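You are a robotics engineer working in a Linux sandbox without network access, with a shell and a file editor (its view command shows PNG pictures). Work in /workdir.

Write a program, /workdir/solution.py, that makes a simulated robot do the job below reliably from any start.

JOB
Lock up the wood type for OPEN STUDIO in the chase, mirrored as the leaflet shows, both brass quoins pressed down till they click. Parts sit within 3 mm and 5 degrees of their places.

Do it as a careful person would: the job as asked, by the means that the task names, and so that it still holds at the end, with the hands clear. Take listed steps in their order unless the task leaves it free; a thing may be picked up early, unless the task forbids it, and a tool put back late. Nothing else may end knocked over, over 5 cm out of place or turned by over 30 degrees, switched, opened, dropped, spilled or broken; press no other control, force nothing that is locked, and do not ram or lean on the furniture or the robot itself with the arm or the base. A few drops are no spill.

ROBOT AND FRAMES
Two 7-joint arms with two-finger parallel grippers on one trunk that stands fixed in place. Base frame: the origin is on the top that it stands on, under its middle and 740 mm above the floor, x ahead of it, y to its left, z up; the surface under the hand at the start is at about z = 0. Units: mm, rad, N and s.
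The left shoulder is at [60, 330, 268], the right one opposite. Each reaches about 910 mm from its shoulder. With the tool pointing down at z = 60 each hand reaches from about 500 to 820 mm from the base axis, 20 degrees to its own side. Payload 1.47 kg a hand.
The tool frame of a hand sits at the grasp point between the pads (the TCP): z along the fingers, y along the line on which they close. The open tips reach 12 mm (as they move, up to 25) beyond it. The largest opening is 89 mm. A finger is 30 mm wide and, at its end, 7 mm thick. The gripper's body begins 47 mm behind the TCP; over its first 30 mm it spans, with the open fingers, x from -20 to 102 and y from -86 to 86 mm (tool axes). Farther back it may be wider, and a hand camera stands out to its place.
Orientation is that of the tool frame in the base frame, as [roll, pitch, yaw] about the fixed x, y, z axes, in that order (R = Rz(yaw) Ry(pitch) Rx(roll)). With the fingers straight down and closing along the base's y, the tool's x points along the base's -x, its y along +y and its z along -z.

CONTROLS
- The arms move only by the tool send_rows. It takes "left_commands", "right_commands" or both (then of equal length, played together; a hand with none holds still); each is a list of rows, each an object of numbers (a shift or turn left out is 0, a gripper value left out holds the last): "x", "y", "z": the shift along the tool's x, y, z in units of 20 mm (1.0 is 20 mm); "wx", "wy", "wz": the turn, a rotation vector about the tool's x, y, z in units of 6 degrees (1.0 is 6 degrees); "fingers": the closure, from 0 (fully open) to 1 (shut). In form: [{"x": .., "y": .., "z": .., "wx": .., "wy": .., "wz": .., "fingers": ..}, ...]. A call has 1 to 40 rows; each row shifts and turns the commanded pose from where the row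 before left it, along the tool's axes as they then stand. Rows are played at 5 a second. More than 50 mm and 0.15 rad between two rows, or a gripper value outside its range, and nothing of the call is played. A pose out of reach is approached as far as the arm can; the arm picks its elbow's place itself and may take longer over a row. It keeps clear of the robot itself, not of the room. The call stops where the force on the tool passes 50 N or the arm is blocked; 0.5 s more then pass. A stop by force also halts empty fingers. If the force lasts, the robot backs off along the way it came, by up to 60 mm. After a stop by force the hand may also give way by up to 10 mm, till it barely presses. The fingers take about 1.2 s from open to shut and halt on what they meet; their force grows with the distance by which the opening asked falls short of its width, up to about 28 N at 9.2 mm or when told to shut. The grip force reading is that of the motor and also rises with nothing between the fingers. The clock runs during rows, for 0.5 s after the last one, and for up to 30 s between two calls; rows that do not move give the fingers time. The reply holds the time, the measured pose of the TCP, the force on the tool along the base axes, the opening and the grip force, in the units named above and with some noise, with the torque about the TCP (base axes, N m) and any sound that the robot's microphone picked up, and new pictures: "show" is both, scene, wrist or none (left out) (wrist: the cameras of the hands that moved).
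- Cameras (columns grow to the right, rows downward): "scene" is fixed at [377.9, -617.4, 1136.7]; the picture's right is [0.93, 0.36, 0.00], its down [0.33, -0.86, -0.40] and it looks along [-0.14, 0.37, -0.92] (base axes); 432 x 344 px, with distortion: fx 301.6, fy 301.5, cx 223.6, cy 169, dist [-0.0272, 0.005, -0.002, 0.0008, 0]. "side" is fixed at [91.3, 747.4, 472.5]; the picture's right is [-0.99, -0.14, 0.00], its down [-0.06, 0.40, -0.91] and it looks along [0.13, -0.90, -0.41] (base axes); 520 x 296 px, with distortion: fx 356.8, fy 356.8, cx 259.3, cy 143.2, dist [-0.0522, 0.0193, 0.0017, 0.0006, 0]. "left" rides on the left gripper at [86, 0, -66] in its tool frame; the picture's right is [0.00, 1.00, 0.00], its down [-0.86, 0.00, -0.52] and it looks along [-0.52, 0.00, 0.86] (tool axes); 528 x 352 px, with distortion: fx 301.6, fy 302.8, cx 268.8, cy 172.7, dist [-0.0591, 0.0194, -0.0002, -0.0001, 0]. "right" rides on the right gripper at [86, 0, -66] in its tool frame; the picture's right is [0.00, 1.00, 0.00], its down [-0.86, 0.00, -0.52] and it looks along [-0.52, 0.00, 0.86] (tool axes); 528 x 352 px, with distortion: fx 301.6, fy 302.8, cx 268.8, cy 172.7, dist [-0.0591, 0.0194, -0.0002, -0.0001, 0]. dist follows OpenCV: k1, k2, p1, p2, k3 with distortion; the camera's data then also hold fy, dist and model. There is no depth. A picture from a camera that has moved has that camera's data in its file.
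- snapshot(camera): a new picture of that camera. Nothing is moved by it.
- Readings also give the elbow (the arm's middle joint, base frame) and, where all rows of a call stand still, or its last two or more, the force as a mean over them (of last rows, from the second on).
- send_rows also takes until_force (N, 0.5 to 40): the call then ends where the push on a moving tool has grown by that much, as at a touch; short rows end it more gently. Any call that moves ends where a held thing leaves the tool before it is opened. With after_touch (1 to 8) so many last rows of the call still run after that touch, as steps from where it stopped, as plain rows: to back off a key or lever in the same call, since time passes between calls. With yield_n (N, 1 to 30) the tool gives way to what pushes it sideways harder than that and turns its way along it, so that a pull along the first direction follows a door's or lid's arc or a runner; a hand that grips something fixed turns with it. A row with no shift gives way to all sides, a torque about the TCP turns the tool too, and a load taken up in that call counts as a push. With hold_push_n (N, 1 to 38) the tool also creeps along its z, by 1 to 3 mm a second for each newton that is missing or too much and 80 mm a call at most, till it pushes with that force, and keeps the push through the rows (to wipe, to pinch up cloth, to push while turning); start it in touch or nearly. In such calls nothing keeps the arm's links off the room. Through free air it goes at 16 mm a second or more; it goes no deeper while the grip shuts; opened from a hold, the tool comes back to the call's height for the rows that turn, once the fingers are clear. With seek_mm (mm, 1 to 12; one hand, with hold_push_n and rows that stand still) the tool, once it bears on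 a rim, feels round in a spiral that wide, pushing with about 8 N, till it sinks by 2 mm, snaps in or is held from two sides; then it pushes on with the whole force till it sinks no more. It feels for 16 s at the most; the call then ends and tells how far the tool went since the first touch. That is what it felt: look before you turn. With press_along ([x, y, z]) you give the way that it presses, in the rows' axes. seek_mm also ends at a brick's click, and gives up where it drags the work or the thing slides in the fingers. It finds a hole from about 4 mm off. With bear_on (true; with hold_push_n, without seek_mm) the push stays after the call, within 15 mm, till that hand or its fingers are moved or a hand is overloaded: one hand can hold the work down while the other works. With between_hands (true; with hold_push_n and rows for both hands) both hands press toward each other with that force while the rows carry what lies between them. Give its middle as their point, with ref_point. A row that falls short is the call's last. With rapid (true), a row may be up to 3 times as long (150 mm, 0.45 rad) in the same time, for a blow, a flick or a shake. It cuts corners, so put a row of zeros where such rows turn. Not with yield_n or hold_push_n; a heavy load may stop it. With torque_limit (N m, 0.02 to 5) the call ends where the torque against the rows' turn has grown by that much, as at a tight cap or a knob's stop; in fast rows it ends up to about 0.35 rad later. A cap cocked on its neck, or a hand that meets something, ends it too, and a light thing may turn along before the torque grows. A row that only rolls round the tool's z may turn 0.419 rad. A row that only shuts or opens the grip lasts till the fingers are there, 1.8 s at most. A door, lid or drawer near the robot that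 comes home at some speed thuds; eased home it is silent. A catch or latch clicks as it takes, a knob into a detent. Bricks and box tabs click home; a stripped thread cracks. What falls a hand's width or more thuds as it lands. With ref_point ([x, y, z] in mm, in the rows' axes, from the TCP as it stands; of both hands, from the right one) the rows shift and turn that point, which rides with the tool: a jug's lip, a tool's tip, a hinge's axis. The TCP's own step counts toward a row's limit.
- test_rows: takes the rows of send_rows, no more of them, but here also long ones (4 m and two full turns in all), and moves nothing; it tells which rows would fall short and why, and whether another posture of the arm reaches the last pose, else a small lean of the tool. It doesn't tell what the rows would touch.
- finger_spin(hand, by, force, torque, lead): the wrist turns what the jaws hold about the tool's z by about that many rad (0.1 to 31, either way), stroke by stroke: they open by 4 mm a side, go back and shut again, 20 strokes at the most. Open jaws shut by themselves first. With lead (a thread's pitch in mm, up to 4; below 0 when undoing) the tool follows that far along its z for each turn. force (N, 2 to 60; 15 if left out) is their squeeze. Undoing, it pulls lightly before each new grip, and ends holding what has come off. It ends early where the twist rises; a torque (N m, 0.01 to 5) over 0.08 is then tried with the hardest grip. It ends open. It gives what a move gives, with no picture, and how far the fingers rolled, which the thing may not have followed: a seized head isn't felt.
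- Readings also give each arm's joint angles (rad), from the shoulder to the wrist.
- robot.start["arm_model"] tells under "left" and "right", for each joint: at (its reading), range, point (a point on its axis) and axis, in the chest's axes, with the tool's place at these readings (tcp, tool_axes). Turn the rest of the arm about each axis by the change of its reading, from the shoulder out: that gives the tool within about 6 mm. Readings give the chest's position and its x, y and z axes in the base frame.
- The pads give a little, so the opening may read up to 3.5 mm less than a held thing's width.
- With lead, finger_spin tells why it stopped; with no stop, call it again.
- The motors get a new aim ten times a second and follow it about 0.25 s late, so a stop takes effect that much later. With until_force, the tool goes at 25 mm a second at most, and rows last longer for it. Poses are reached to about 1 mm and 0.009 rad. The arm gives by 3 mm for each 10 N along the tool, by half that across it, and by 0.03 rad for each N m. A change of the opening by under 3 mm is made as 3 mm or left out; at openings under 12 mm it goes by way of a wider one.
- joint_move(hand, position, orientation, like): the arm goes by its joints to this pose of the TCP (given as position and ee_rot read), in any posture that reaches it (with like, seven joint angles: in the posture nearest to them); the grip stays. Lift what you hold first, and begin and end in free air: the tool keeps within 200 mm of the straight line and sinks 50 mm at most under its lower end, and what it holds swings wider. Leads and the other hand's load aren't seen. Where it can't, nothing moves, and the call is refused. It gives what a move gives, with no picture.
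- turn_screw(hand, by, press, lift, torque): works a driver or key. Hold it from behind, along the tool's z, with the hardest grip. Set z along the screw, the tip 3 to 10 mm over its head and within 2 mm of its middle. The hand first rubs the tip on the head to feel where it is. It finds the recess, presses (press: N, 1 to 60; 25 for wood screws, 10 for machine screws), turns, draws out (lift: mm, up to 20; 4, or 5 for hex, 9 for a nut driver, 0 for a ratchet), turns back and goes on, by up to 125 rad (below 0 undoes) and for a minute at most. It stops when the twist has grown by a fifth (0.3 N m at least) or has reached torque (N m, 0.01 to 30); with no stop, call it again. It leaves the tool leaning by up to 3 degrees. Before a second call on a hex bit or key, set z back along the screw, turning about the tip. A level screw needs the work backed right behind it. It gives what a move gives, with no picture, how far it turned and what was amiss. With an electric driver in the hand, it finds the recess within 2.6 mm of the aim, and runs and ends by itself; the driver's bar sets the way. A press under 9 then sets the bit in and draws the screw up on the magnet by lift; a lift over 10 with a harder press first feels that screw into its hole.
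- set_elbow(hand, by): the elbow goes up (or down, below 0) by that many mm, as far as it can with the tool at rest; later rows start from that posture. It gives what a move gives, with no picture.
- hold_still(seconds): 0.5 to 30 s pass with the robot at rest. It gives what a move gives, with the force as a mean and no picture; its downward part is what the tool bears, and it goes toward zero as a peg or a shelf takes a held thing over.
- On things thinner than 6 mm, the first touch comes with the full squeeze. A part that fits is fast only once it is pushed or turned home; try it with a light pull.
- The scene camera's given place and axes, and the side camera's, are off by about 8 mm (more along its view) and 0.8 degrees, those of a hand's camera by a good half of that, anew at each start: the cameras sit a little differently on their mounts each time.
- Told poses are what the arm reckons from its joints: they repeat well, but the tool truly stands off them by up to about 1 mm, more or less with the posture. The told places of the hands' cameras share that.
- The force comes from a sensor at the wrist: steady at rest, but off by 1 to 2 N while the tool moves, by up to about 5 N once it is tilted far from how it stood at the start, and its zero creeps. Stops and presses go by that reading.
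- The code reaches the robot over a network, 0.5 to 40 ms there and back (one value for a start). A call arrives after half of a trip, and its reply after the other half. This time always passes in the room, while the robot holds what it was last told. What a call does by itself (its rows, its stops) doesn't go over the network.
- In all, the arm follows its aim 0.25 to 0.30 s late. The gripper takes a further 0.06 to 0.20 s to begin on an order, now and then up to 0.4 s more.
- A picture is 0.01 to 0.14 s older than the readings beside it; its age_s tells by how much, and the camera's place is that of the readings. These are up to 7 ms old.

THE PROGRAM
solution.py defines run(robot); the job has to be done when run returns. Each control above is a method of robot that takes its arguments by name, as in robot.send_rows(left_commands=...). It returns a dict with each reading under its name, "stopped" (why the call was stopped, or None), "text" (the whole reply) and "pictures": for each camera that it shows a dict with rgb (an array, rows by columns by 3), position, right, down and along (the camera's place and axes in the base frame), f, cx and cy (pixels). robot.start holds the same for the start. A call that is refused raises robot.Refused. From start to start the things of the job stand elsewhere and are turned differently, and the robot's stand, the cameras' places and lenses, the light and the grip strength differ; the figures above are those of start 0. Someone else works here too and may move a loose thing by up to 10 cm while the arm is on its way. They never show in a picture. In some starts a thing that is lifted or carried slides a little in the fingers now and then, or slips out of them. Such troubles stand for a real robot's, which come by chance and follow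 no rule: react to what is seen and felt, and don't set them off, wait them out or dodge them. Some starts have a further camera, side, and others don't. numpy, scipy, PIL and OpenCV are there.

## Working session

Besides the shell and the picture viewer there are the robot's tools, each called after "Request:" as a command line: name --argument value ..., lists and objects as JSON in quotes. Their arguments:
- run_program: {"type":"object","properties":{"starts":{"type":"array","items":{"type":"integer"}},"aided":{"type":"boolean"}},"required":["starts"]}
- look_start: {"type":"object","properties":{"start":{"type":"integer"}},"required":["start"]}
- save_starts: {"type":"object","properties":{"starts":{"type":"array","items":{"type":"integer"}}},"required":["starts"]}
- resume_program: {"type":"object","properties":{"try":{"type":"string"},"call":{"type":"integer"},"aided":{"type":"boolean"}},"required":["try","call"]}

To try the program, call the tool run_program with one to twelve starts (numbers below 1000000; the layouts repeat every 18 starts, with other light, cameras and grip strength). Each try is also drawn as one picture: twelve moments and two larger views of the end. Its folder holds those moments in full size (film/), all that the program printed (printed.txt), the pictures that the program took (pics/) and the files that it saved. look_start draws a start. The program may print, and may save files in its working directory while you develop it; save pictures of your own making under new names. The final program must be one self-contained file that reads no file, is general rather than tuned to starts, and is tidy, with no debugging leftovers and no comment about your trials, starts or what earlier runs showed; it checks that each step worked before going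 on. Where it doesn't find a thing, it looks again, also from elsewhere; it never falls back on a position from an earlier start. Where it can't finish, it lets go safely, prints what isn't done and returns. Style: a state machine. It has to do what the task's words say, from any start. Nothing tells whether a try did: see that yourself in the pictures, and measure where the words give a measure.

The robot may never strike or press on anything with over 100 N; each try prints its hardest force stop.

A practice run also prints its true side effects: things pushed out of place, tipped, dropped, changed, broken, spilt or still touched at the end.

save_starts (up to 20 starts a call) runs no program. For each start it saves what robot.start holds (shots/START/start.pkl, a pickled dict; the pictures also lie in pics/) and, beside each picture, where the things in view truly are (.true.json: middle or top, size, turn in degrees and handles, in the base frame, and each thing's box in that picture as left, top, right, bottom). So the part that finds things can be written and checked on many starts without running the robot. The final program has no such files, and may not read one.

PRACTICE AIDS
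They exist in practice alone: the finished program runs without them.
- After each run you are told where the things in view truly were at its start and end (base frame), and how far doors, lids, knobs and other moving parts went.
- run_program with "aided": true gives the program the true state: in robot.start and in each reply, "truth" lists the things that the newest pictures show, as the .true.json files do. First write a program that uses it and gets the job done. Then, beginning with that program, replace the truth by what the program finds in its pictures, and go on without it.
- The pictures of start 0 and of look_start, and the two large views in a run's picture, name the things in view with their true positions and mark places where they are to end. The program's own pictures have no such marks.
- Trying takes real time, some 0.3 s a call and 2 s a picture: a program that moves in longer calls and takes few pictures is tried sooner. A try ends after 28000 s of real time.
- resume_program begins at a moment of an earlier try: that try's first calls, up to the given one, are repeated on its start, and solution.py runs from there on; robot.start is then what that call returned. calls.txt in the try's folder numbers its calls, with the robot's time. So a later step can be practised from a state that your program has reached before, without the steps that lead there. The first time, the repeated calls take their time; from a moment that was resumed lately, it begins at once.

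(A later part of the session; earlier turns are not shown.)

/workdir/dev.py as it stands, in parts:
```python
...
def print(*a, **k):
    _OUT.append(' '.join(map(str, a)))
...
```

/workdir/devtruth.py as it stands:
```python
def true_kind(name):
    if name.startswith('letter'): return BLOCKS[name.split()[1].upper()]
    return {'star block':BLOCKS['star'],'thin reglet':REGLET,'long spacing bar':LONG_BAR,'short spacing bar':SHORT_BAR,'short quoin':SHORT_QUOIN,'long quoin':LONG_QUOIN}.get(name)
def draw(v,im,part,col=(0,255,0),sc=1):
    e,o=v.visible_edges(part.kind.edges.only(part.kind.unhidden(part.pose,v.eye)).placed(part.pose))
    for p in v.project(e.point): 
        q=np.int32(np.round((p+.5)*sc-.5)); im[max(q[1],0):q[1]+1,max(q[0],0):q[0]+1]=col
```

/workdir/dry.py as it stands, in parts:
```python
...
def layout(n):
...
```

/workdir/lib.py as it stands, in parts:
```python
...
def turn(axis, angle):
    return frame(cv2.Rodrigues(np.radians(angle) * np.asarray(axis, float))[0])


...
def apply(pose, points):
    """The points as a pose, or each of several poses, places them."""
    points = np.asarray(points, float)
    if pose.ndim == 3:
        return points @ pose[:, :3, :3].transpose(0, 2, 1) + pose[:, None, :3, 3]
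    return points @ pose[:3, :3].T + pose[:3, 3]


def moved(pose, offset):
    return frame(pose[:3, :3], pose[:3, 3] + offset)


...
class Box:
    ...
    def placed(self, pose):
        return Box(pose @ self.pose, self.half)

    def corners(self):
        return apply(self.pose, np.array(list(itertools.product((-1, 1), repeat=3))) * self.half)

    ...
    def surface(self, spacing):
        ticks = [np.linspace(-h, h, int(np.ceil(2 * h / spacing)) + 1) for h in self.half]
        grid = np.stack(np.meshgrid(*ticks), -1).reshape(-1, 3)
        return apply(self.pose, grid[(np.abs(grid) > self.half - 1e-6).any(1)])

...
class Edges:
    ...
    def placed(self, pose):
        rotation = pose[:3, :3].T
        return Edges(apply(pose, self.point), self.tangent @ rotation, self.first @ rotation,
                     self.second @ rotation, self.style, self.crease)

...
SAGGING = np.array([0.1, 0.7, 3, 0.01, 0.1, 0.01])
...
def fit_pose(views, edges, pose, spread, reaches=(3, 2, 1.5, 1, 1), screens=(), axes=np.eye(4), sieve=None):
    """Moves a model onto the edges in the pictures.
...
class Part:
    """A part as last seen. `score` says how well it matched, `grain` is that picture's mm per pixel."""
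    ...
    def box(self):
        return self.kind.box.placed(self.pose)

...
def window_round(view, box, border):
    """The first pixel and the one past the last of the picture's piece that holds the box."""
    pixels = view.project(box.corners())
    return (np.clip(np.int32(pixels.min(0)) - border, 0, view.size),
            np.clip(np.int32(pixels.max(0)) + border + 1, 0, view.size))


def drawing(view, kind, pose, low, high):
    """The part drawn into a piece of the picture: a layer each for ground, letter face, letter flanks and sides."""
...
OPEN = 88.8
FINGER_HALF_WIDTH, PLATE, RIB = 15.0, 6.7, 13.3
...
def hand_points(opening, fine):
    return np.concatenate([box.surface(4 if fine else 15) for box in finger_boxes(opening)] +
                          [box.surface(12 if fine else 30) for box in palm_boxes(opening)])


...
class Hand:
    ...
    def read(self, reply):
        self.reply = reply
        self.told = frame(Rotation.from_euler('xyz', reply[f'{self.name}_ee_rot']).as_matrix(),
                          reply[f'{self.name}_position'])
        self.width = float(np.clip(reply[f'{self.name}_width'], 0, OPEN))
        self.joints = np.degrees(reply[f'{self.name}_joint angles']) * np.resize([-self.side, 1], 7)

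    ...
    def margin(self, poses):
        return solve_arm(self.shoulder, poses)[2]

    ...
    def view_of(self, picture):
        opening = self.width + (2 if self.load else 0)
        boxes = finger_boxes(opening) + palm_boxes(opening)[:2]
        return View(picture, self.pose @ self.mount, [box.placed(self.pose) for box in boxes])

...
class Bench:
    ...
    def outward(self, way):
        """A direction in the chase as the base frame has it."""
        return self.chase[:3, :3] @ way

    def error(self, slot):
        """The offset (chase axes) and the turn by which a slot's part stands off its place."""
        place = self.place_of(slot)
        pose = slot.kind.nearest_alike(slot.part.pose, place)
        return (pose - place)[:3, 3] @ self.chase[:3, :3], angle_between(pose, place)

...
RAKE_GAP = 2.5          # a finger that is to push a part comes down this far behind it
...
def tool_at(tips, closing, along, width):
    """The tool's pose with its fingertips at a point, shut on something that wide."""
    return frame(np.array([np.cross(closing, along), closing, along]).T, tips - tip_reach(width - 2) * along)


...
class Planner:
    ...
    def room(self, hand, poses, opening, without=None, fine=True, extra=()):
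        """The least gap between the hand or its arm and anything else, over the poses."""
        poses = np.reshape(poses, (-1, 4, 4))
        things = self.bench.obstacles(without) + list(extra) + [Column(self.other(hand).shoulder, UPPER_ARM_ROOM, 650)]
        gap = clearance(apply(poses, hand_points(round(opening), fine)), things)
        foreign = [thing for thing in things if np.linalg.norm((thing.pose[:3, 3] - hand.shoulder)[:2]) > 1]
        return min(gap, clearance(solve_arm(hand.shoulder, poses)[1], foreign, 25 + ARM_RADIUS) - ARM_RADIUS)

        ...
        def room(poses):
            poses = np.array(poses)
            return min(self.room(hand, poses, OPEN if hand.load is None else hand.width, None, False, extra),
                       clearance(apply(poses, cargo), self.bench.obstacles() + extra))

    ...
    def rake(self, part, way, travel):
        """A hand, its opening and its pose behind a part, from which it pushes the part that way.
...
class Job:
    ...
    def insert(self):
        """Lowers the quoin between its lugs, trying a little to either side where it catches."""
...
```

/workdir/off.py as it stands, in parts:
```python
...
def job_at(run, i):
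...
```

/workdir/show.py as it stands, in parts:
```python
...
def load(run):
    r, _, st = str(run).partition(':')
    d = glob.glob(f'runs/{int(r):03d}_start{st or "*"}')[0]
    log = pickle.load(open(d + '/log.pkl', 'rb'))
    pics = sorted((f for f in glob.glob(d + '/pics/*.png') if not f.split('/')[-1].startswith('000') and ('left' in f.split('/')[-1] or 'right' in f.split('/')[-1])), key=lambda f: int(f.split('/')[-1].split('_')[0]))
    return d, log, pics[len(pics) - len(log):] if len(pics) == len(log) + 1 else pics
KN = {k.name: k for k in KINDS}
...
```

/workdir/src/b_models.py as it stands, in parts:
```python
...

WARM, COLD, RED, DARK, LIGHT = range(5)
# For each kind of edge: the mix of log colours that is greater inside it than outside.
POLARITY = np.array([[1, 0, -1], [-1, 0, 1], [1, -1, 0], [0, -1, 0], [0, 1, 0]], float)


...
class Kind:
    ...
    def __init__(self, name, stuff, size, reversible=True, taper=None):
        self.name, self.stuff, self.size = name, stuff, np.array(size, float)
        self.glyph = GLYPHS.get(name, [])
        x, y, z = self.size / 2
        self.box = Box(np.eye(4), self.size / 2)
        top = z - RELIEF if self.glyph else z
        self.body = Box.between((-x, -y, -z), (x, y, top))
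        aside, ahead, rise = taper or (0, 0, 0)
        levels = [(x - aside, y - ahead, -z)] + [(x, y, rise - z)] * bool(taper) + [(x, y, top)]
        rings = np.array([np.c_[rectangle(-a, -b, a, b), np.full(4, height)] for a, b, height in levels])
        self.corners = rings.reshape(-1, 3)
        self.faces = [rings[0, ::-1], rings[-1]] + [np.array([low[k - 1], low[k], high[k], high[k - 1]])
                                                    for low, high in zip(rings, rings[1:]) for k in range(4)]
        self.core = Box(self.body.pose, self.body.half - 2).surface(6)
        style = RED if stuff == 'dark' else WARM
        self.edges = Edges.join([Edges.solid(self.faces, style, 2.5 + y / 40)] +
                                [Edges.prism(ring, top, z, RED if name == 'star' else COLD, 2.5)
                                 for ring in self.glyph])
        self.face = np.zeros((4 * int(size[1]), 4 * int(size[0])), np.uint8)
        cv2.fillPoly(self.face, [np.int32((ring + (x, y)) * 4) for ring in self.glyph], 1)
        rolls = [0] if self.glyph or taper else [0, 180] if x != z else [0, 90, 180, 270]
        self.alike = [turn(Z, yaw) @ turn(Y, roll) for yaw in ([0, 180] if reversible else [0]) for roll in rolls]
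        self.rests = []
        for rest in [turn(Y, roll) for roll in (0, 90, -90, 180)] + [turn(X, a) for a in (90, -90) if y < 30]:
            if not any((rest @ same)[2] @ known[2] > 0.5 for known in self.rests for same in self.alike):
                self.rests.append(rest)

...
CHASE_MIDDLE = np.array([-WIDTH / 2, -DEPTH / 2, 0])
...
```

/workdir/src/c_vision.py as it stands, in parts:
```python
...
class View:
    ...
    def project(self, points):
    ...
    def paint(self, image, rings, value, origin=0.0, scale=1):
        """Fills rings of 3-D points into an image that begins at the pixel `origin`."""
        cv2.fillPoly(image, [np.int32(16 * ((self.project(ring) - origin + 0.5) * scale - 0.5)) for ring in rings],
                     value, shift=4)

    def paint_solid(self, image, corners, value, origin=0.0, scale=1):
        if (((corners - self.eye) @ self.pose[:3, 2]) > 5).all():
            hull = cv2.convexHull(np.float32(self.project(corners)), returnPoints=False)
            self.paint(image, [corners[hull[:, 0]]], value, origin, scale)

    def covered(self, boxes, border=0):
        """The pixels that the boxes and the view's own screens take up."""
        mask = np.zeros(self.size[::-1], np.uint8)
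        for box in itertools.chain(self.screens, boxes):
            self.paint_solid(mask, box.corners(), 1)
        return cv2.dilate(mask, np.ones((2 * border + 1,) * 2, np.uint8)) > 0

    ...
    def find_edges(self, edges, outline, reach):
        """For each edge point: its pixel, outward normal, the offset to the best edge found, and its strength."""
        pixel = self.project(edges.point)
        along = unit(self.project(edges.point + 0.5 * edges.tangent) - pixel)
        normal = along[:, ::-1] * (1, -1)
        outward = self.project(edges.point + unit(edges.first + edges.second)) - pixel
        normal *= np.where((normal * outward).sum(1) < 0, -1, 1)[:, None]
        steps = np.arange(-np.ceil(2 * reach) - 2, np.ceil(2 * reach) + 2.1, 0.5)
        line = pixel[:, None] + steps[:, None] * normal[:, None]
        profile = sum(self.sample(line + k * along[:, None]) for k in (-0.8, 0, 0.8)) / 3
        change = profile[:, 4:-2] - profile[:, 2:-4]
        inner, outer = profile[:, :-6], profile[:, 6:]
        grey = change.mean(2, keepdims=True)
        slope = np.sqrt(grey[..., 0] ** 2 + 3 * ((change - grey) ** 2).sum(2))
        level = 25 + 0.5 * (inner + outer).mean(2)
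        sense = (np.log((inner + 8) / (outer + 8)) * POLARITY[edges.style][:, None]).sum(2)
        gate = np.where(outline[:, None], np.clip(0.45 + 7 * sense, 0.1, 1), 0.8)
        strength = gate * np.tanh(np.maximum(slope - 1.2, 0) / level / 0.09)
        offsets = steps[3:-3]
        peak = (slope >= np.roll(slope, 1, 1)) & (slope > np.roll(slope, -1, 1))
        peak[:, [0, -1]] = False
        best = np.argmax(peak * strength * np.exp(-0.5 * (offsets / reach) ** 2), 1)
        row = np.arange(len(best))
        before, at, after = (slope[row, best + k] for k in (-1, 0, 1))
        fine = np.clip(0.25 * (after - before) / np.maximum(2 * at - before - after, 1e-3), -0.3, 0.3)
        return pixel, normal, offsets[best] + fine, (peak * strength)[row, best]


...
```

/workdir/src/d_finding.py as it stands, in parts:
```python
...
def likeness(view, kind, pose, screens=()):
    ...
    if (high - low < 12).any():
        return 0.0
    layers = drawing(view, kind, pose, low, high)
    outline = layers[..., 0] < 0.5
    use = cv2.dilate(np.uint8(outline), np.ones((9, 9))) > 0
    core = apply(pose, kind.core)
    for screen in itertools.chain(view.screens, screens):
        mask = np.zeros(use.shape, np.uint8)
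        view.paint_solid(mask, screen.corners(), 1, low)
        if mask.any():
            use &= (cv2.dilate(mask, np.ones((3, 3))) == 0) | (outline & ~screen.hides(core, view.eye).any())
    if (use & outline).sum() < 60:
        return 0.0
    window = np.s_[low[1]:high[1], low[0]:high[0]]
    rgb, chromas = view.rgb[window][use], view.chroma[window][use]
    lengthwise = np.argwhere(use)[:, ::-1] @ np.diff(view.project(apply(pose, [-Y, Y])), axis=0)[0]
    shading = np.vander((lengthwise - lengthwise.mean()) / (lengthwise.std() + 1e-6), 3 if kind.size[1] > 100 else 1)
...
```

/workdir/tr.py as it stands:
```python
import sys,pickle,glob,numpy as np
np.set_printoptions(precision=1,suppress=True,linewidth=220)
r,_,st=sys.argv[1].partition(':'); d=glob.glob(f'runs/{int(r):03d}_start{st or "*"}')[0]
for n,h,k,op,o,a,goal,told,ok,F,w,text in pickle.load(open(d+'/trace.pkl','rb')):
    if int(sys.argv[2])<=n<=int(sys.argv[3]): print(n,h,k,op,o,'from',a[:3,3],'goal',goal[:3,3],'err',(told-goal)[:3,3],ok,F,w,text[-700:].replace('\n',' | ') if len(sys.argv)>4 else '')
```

View /workdir/v/a.png

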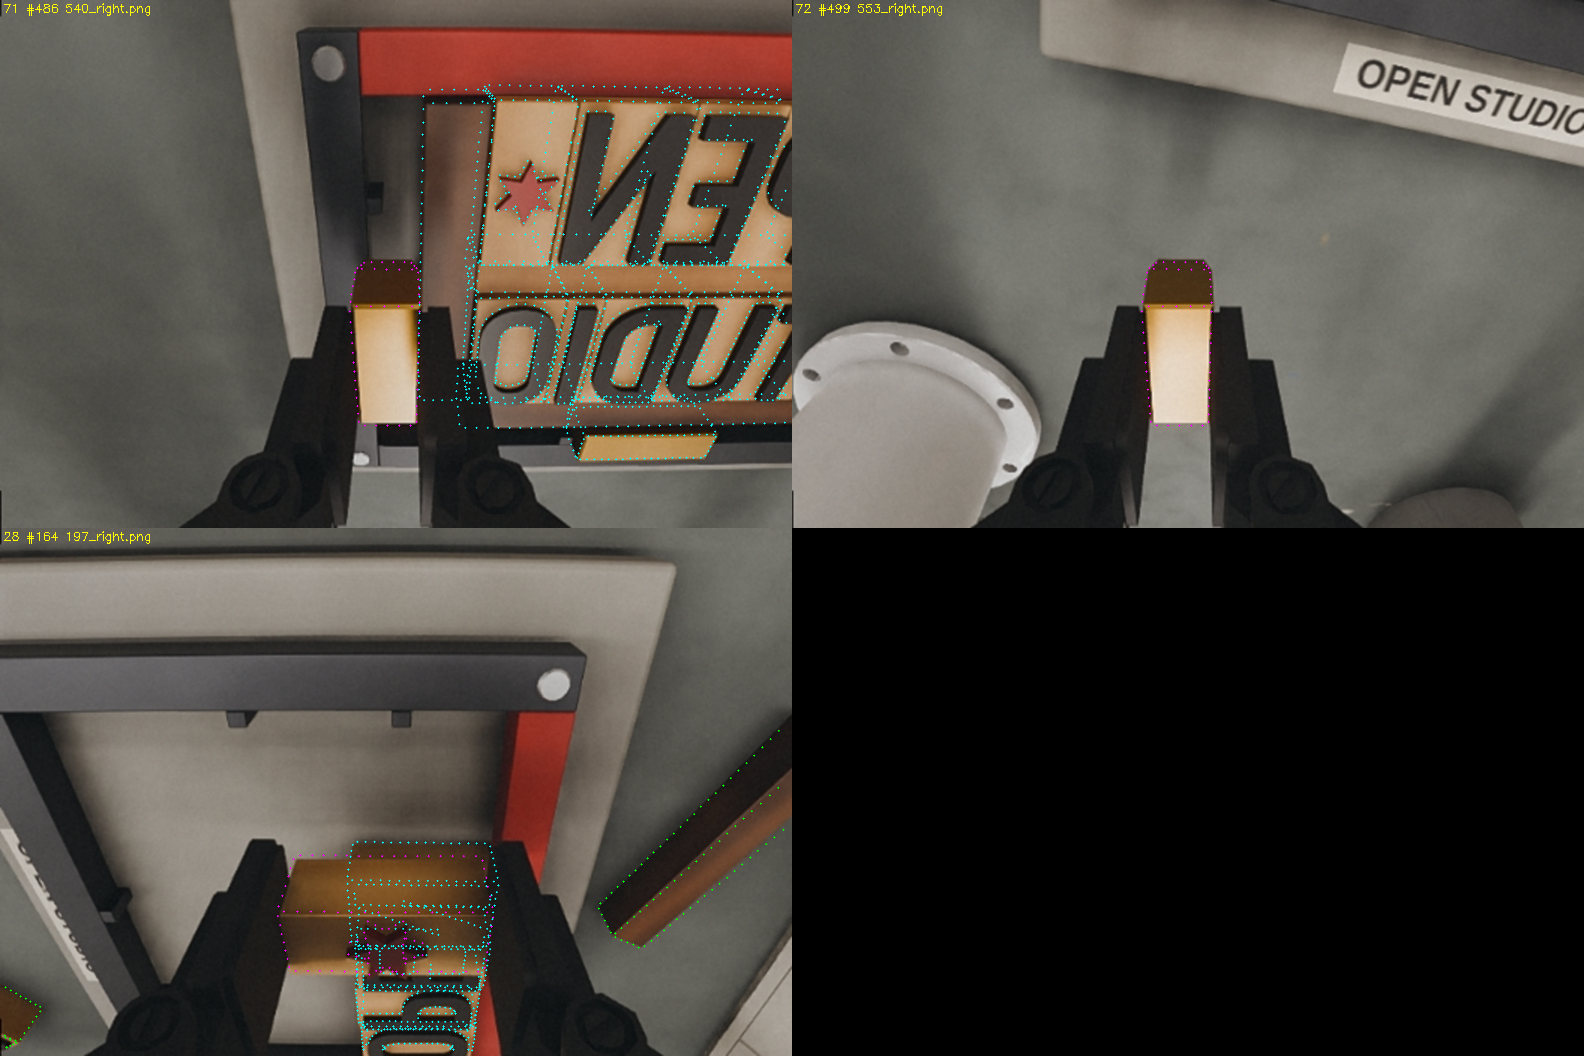

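View /workdir/v/b.png

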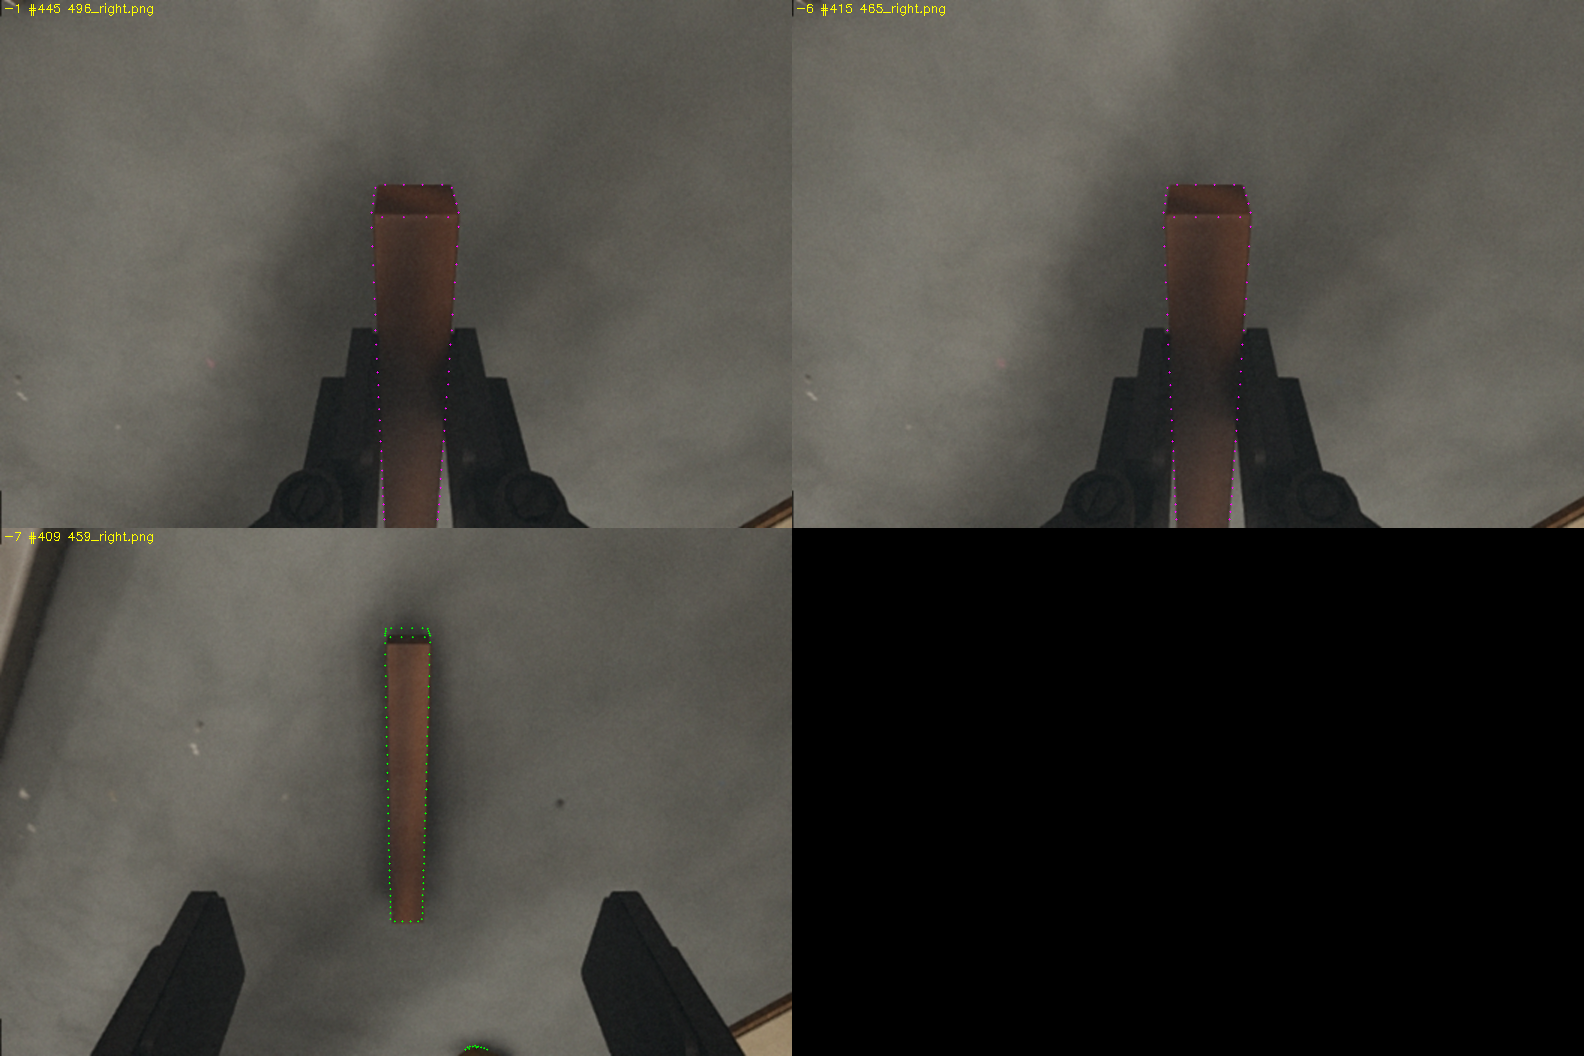

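View /workdir/v/show.png

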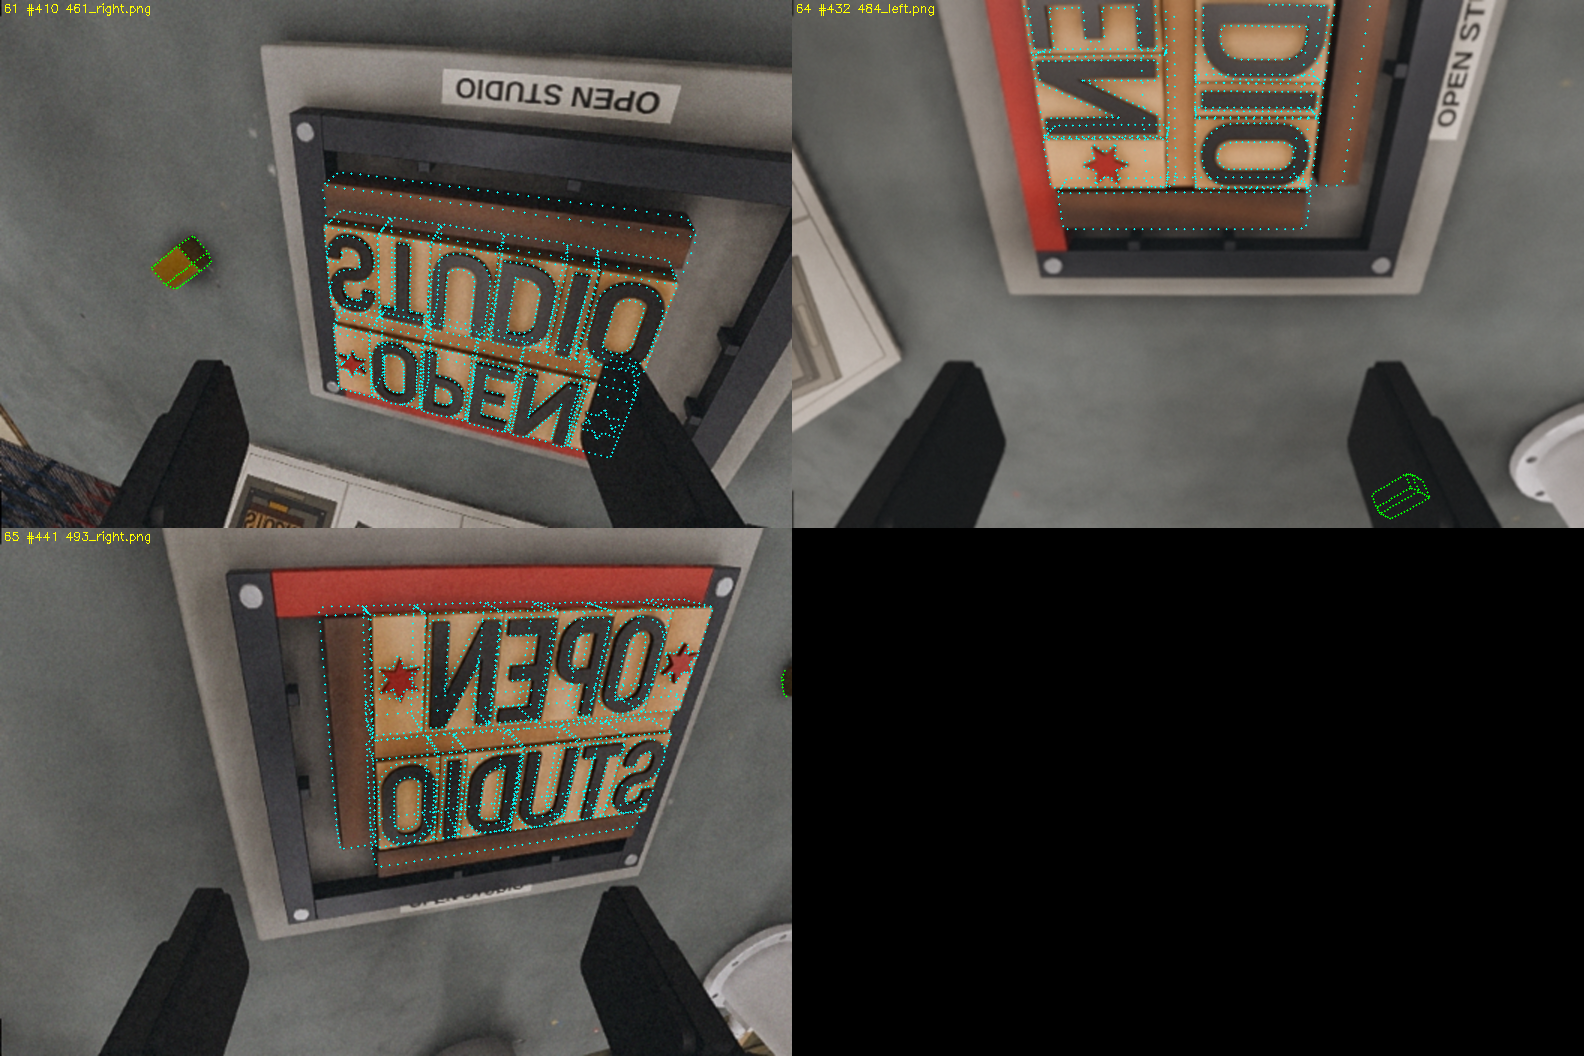

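```bash
cd /workdir && cat > t25.py <<'E'
from off import *
import sys
for run,n,name in (('17:5','n164',5),('17:9','n355',11)):
    j,e,v=job_at(run,n); b=j.bench; pl=j.planner; h=j.hand
    e2=load(run)[1]; k=next(i for i,x in enumerate(e2) if x['n']>e['n'])
    for s,x in zip(b.slots,e2[k]['slots']): s.part = x and Part(s.kind,*x)
    s=b.slots[name]; h.load=None
    print(run,[(t.kind.name,b.error(t)[0].round(1)[:2].tolist(),round(b.error(t)[1],1)) for t in b.slots if t.part])
    off=b.error(s)[0]; way=b.outward(s.toward); travel=-off@s.toward
    print(pl.rake(s.part,way,travel))
    part=s.part; back=((part.box.corners()-part.middle)@way).min()
    for opening,roll in ((4,0),(OPEN,19),(OPEN,12)):
      for height in (23.5,27.5,31.5,35.5):
        across=np.cross(way,Z); ahead,down=apply(turn(across,roll),[way,-Z])
        tip=part.middle*(1,1,0)+(back-RAKE_GAP)*way+height*Z
        tool=tool_at(tip+(opening/2 if roll else -opening/2-PLATE)*ahead,ahead,down,opening+2)
        pts=lambda t:apply(t,hand_points(round(opening),True))
        poses=[moved(tool,st) for st in (10*Z,4*Z,0*Z,travel/2*way,(travel+RAKE_GAP)*way)]
        print(opening,roll,height,round(pl.room(h,moved(tool,(RAKE_GAP-0.8)*way),opening),1),[round(pl.room(h,p,opening,part),1) for p in poses],h.margin(tool))
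E
python3 t25.py; python3 tr.py 17:5 459 463
```

```text
17:5 [('star', [0.3, -0.1], np.float64(0.1)), ('O', [0.7, -0.0], np.float64(0.8)), ('P', [-0.2, -1.0], np.float64(0.4)), ('E', [-0.4, -0.1], np.float64(0.6)), ('N', [-0.7, -1.0], np.float64(0.8)), ('star', [1.0, -12.5], np.float64(0.0))]
None
4 0 23.5 -5.8 [np.float64(7.6), np.float64(7.5), np.float64(3.5), np.float64(1.4), np.float64(-0.9)] [24.9]
4 0 27.5 -5.8 [np.float64(8.0), np.float64(7.6), np.float64(7.5), np.float64(1.4), np.float64(-0.9)] [25.4]
4 0 31.5 -3.5 [np.float64(10.0), np.float64(7.6), np.float64(7.6), np.float64(1.4), np.float64(-0.9)] [25.9]
4 0 35.5 0.5 [np.float64(13.0), np.float64(8.8), np.float64(7.6), np.float64(1.4), np.float64(-0.9)] [26.4]
88.8 19 23.5 0.9 [np.float64(11.4), np.float64(5.4), np.float64(1.4), np.float64(1.4), np.float64(-0.7)] [14.9]
88.8 19 27.5 0.9 [np.float64(14.2), np.float64(9.4), np.float64(5.4), np.float64(5.4), np.float64(-0.7)] [15.3]
88.8 19 31.5 0.9 [np.float64(14.2), np.float64(13.4), np.float64(9.4), np.float64(8.0), np.float64(-0.7)] [15.7]
88.8 19 35.5 0.9 [np.float64(14.5), np.float64(14.2), np.float64(13.4), np.float64(8.0), np.float64(-0.7)] [16.1]
88.8 12 23.5 0.9 [np.float64(12.2), np.float64(6.2), np.float64(2.2), np.float64(2.2), np.float64(-0.8)] [18.]
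88.8 12 27.5 0.9 [np.float64(14.2), np.float64(10.2), np.float64(6.2), np.float64(6.2), np.float64(-0.8)] [18.4]
88.8 12 31.5 0.9 [np.float64(14.2), np.float64(14.2), np.float64(10.2), np.float64(8.0), np.float64(-0.8)] [18.8]
88.8 12 35.5 0.9 [np.float64(14.5), np.float64(14.2), np.float64(14.2), np.float64(8.0), np.float64(-0.8)] [19.3]
17:9 [('star', [0.5, -0.1], np.float64(0.1)), ('O', [0.6, 0.0], np.float64(0.2)), ('P', [0.5, -0.0], np.float64(0.2)), ('E', [0.7, -0.0], np.float64(0.2)), ('N', [1.0, 0.3], np.float64(0.1)), ('star', [0.7, 0.3], np.float64(0.4)), ('reglet', [0.0, 6.0], np.float64(0.4)), ('S', [0.2, -0.3], np.float64(0.5)), ('T', [1.0, -0.4], np.float64(0.1)), ('U', [0.5, -0.5], np.float64(0.2)), ('D', [0.3, -0.2], np.float64(0.2)), ('I', [2.3, -12.1], np.float64(0.0))]
None
4 0 23.5 -4.7 [np.float64(-0.5), np.float64(-1.8), np.float64(-2.5), np.float64(-1.7), np.float64(-4.6)] [11.6]
4 0 27.5 -4.7 [np.float64(3.5), np.float64(-1.8), np.float64(-1.8), np.float64(1.5), np.float64(-4.6)] [12.2]
4 0 31.5 -3.5 [np.float64(7.5), np.float64(1.5), np.float64(-1.8), np.float64(1.8), np.float64(-3.5)] [12.8]
4 0 35.5 0.5 [np.float64(11.5), np.float64(5.5), np.float64(1.5), np.float64(1.9), np.float64(-0.2)] [13.4]
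88.8 19 23.5 0.3 [np.float64(2.8), np.float64(0.1), np.float64(-1.2), np.float64(1.4), np.float64(-0.1)] [3.2]
88.8 19 27.5 0.8 [np.float64(6.8), np.float64(0.8), np.float64(0.1), np.float64(4.9), np.float64(-0.1)] [3.6]
88.8 19 31.5 0.9 [np.float64(10.5), np.float64(4.8), np.float64(0.8), np.float64(6.2), np.float64(-0.1)] [4.1]
88.8 19 35.5 0.9 [np.float64(13.0), np.float64(8.8), np.float64(4.8), np.float64(7.8), np.float64(-0.1)] [4.6]
88.8 12 23.5 -0.9 [np.float64(4.7), np.float64(0.6), np.float64(-0.9), np.float64(-0.9), np.float64(-0.9)] [4.3]
88.8 12 27.5 0.9 [np.float64(8.6), np.float64(2.7), np.float64(0.6), np.float64(3.1), np.float64(-0.1)] [4.9]
88.8 12 31.5 0.9 [np.float64(10.7), np.float64(6.7), np.float64(2.7), np.float64(7.1), np.float64(-0.1)] [5.5]
88.8 12 35.5 0.9 [np.float64(13.4), np.float64(9.7), np.float64(6.7), np.float64(8.5), np.float64(-0.1)] [6.]
459 right 1 0 {} from [305.1 112.6  83.2] goal [305.1 112.7  83. ] err [-0.1 -0.1 -0. ] True [0.0, 0.5, 0.2] 0.0 
460 right 1 None {} from [305.  112.6  83. ] goal [305.3 112.8  82.2] err [-0.3 -0.3 -0.6] True [-0.1, 0.4, 0.2] 0.0 
461 right 39 None {'until_force': 36} from [305.  112.5  81.6] goal [305.3 112.8  52.2] err [-0.1  0.7 13.4] False [-7.5, -12.6, 29.5] 0.0 
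462 right 4 None {} from [305.2 113.5  65.6] goal [305.3 112.8  96.2] err [  0.1  -0.4 -14. ] False [0.0, 0.3, 0.0] 0.0 
463 left 1 None {} from [210.1 700.3 200.8] goal [210.1 700.4 200.4] err [-0.1 -0.4  0. ] True [0.5, -0.7, 0.0] 88.8 
```

```bash
cd /workdir && cat t21.py; cat > t26.py <<'E'
"""colour and edge evidence for every in-hand picture at the nominal pose"""
from off import *
import sys
rows=[]
for run in sys.argv[1:]:
    d,log,pics=load(run)
    for i,e in enumerate(log):
        if not e['load']: continue
        v=view_of(e,pics[i]); k=KN[e['load'][0]]; tool=e['tool']
        pose,sup,cnt=fit_pose([v],k.edges,tool@e['load'][1],SAGGING,(3,2,1.5,1,1),axes=tool,sieve=k.unhidden)
        low,high=window_round(v,k.box.placed(pose),5); L=drawing(v,k,pose,low,high); m=L[...,3:].sum(2)>.99; g=L[...,0]>.99
        c=v.chroma[low[1]:high[1],low[0]:high[0]].sum(2); 
        rows.append((k.stuff,k.name,run,i,sup,np.percentile(c[m],[10,25,50]),np.percentile(c[g],[25,50,75])))
np.set_printoptions(precision=2)
for st in ('dark','brass','wood'):
    r=sorted([x for x in rows if x[0]==st],key=lambda x:x[5][1])[:7]
    for x in r: print(x[1:4],round(x[4],2),x[5],x[6])
    print(st,'support pct',np.percentile([x[4] for x in rows if x[0]==st],[0,5,25,50]))
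E
python3 t26.py 17:4 17:5 17:6 17:7 17:8 17:9 14:3 14:0 14:1
```

```text
from off import *
import time
for run in sys.argv[1:]:
    d,log,pics=load(run)
    for i,e in enumerate(log):
        if not e['load'] or 'measured' not in e: continue
        j,e,v=job_at(run,i); ld=Part(KN[e['load'][0]],e['load'][1]); t=time.time()
        f=match_held(v,e['tool'],ld,[p.body for p in j.bench.parts()])
        rv=lambda p:np.degrees(Rotation.from_matrix(p[:3,:3]@ld.pose[:3,:3].T).as_rotvec())[1].round(1)
        print(run,i,e['n'],ld.kind.name,'old',(e['measured']-ld.pose)[:3,3],rv(e['measured']),'new',(f.pose-ld.pose)[:3,3],rv(f.pose),'%.2f'%f.score,'%.1fs'%(time.time()-t))
('long bar', '17:9', 63) 0.61 [0.01 0.12 0.24] [-0.13 -0.06 -0.01]
('long bar', '17:9', 64) 0.6 [0.01 0.12 0.24] [-0.13 -0.06 -0.01]
('long bar', '17:9', 62) 0.59 [0.01 0.12 0.24] [-0.14 -0.06 -0.01]
('long bar', '17:9', 65) 0.6 [0.01 0.12 0.24] [-0.13 -0.06 -0.01]
('long bar', '17:9', 60) 0.62 [0.01 0.12 0.24] [-0.13 -0.06 -0.01]
('long bar', '17:9', 61) 0.58 [0.01 0.12 0.24] [-0.14 -0.06 -0.01]
('long bar', '17:4', 58) 0.71 [0.09 0.18 0.34] [-0.03 -0.    0.01]
dark support pct [0.54 0.55 0.59 0.6 ]
('short quoin', '17:5', 72) 0.44 [0.09 0.11 0.25] [0.   0.04 0.16]
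('short quoin', '17:5', 73) 0.44 [0.09 0.12 0.25] [-0.    0.04  0.15]
('short quoin', '17:5', 71) 0.35 [0.14 0.22 0.38] [-0.03  0.07  0.18]
('short quoin', '17:5', 69) 0.53 [0.17 0.24 0.38] [0.01 0.02 0.04]
('short quoin', '17:8', 75) 0.44 [0.26 0.31 0.45] [0.   0.08 0.29]
('short quoin', '17:8', 73) 0.67 [0.34 0.41 0.54] [0.   0.02 0.04]
('long quoin', '17:8', 68) 0.64 [0.53 0.6  0.82] [-0.01  0.01  0.03]
brass support pct [0.35 0.4  0.44 0.62]
('reglet', '14:0', 34) 0.18 [0.01 0.24 0.6 ] [-0.07  0.    0.06]
('reglet', '17:5', 32) 0.7 [0.03 0.24 0.62] [-0.18 -0.01  0.11]
('reglet', '17:9', 34) 0.64 [0.08 0.28 0.69] [-0.16 -0.01  0.11]
('reglet', '17:7', 33) 0.69 [0.06 0.31 0.7 ] [-0.16 -0.01  0.09]
('reglet', '17:6', 34) 0.73 [0.04 0.32 0.68] [-0.15 -0.03  0.11]
('reglet', '14:1', 35) 0.73 [0.1  0.33 0.71] [-0.17 -0.01  0.1 ]
('reglet', '14:3', 33) 0.69 [0.12 0.36 0.62] [-0.13  0.04  0.11]
wood support pct [0.18 0.48 0.56 0.6 ]
```

```bash
cd /workdir && cp -r src src_017 && python3 - <<'E'
import re
def sub(f,a,b,n=1):
    t=open(f).read(); assert t.count(a)>=1,(f,a); assert n==0 or t.count(a)==n,(f,a,t.count(a)); open(f,'w').write(t.replace(a,b))
# ---- models: bars are redder or darker than what is beside them
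sub('src/b_models.py','''WARM, COLD, RED, DARK, LIGHT = range(5)
# For each kind of edge: the mix of log colours that is greater inside it than outside.
POLARITY = np.array([[1, 0, -1], [-1, 0, 1], [1, -1, 0], [0, -1, 0], [0, 1, 0]], float)
''','''WARM, COLD, RED, DARK, LIGHT, BROWN = range(6)
# For each kind of edge: two mixes of log colours, at least one of which is greater inside it than outside.
POLARITY = np.array([[(1, 0, -1)] * 2, [(-1, 0, 1)] * 2, [(1, -1, 0)] * 2, [(0, -1, 0)] * 2, [(0, 1, 0)] * 2,
                     [(1, -1, 0), (0, -0.3, 0)]])
''')
sub('src/b_models.py',"style = RED if stuff == 'dark' else WARM","style = BROWN if stuff == 'dark' else WARM")
sub('src/c_vision.py',"sense = (np.log((inner + 8) / (outer + 8)) * POLARITY[edges.style][:, None]).sum(2)",
 "sense = (np.log((inner + 8) / (outer + 8)) @ POLARITY[edges.style].transpose(0, 2, 1)).max(2)")
sub('src/c_vision.py','''    def paint_solid(self, image, corners, value, origin=0.0, scale=1):
        if (((corners - self.eye) @ self.pose[:3, 2]) > 5).all():
            hull = cv2.convexHull(np.float32(self.project(corners)), returnPoints=False)
            self.paint(image, [corners[hull[:, 0]]], value, origin, scale)
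''','''    def paint_box(self, image, box, origin=0.0):
        points = box.surface(25) if box.half.max() > 100 else box.corners()
        points = points[(points - self.eye) @ self.pose[:3, 2] > 5]
        if len(points) > 2:
            hull = cv2.convexHull(np.float32(self.project(points)), returnPoints=False)
            self.paint(image, [points[hull[:, 0]]], 1, origin)
''')
sub('src/c_vision.py',"self.paint_solid(mask, box.corners(), 1)","self.paint_box(mask, box)")
sub('src/d_finding.py',"view.paint_solid(mask, screen.corners(), 1, low)","view.paint_box(mask, screen, low)")
E
grep -n "paint_solid" *.py src/*.py | grep -v "^lib\|^solution" | head; python3 - <<'E'
import sys; sys.path.insert(0,'/workdir')
import os; os.chdir('/workdir')
from dry import *
for n in range(18):
    j=layout(n); b=j.bench; m=apply(b.chase,CHASE_MIDDLE); P=np.array([p.middle for p in b.loose])
    print(n,np.int32(m[:2]),'max dist %.0f'%np.linalg.norm((P-m)[:,:2],axis=1).max(),'x %.0f %.0f'%(P[:,0].min(),P[:,0].max()),'dy %.0f %.0f'%((P-m)[:,1].min(),(P-m)[:,1].max()),len(P))
E
```

```text
t17.py:16:        view.paint_solid(mask, screen.corners(), 1, low)
0 [ 364 -170] max dist 515 x 94 588 dy -478 418 16
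1 [367 -69] max dist 497 x 154 537 dy -427 482 16
2 [320  77] max dist 494 x 40 484 dy -491 441 16
3 [ 371 -166] max dist 496 x 109 571 dy -495 433 16
4 [371  29] max dist 473 x 102 594 dy -362 468 16
5 [373 129] max dist 471 x 128 537 dy -464 444 16
6 [322 174] max dist 457 x 105 558 dy -412 457 16
7 [ 365 -169] max dist 466 x 73 552 dy -363 444 16
8 [ 376 -162] max dist 491 x 90 541 dy -384 487 16
9 [373  25] max dist 521 x 140 538 dy -513 299 16
10 [370  33] max dist 457 x 115 559 dy -431 437 16
11 [ 363 -178] max dist 480 x 113 519 dy -449 395 16
12 [357 132] max dist 489 x 153 546 dy -489 406 16
13 [322 133] max dist 478 x 97 502 dy -442 457 16
14 [374 134] max dist 466 x 106 570 dy -426 411 16
15 [366  34] max dist 503 x 118 553 dy -498 357 16
16 [365 229] max dist 447 x 115 548 dy -422 445 16
17 [370 -63] max dist 527 x 141 678 dy -368 522 16
```

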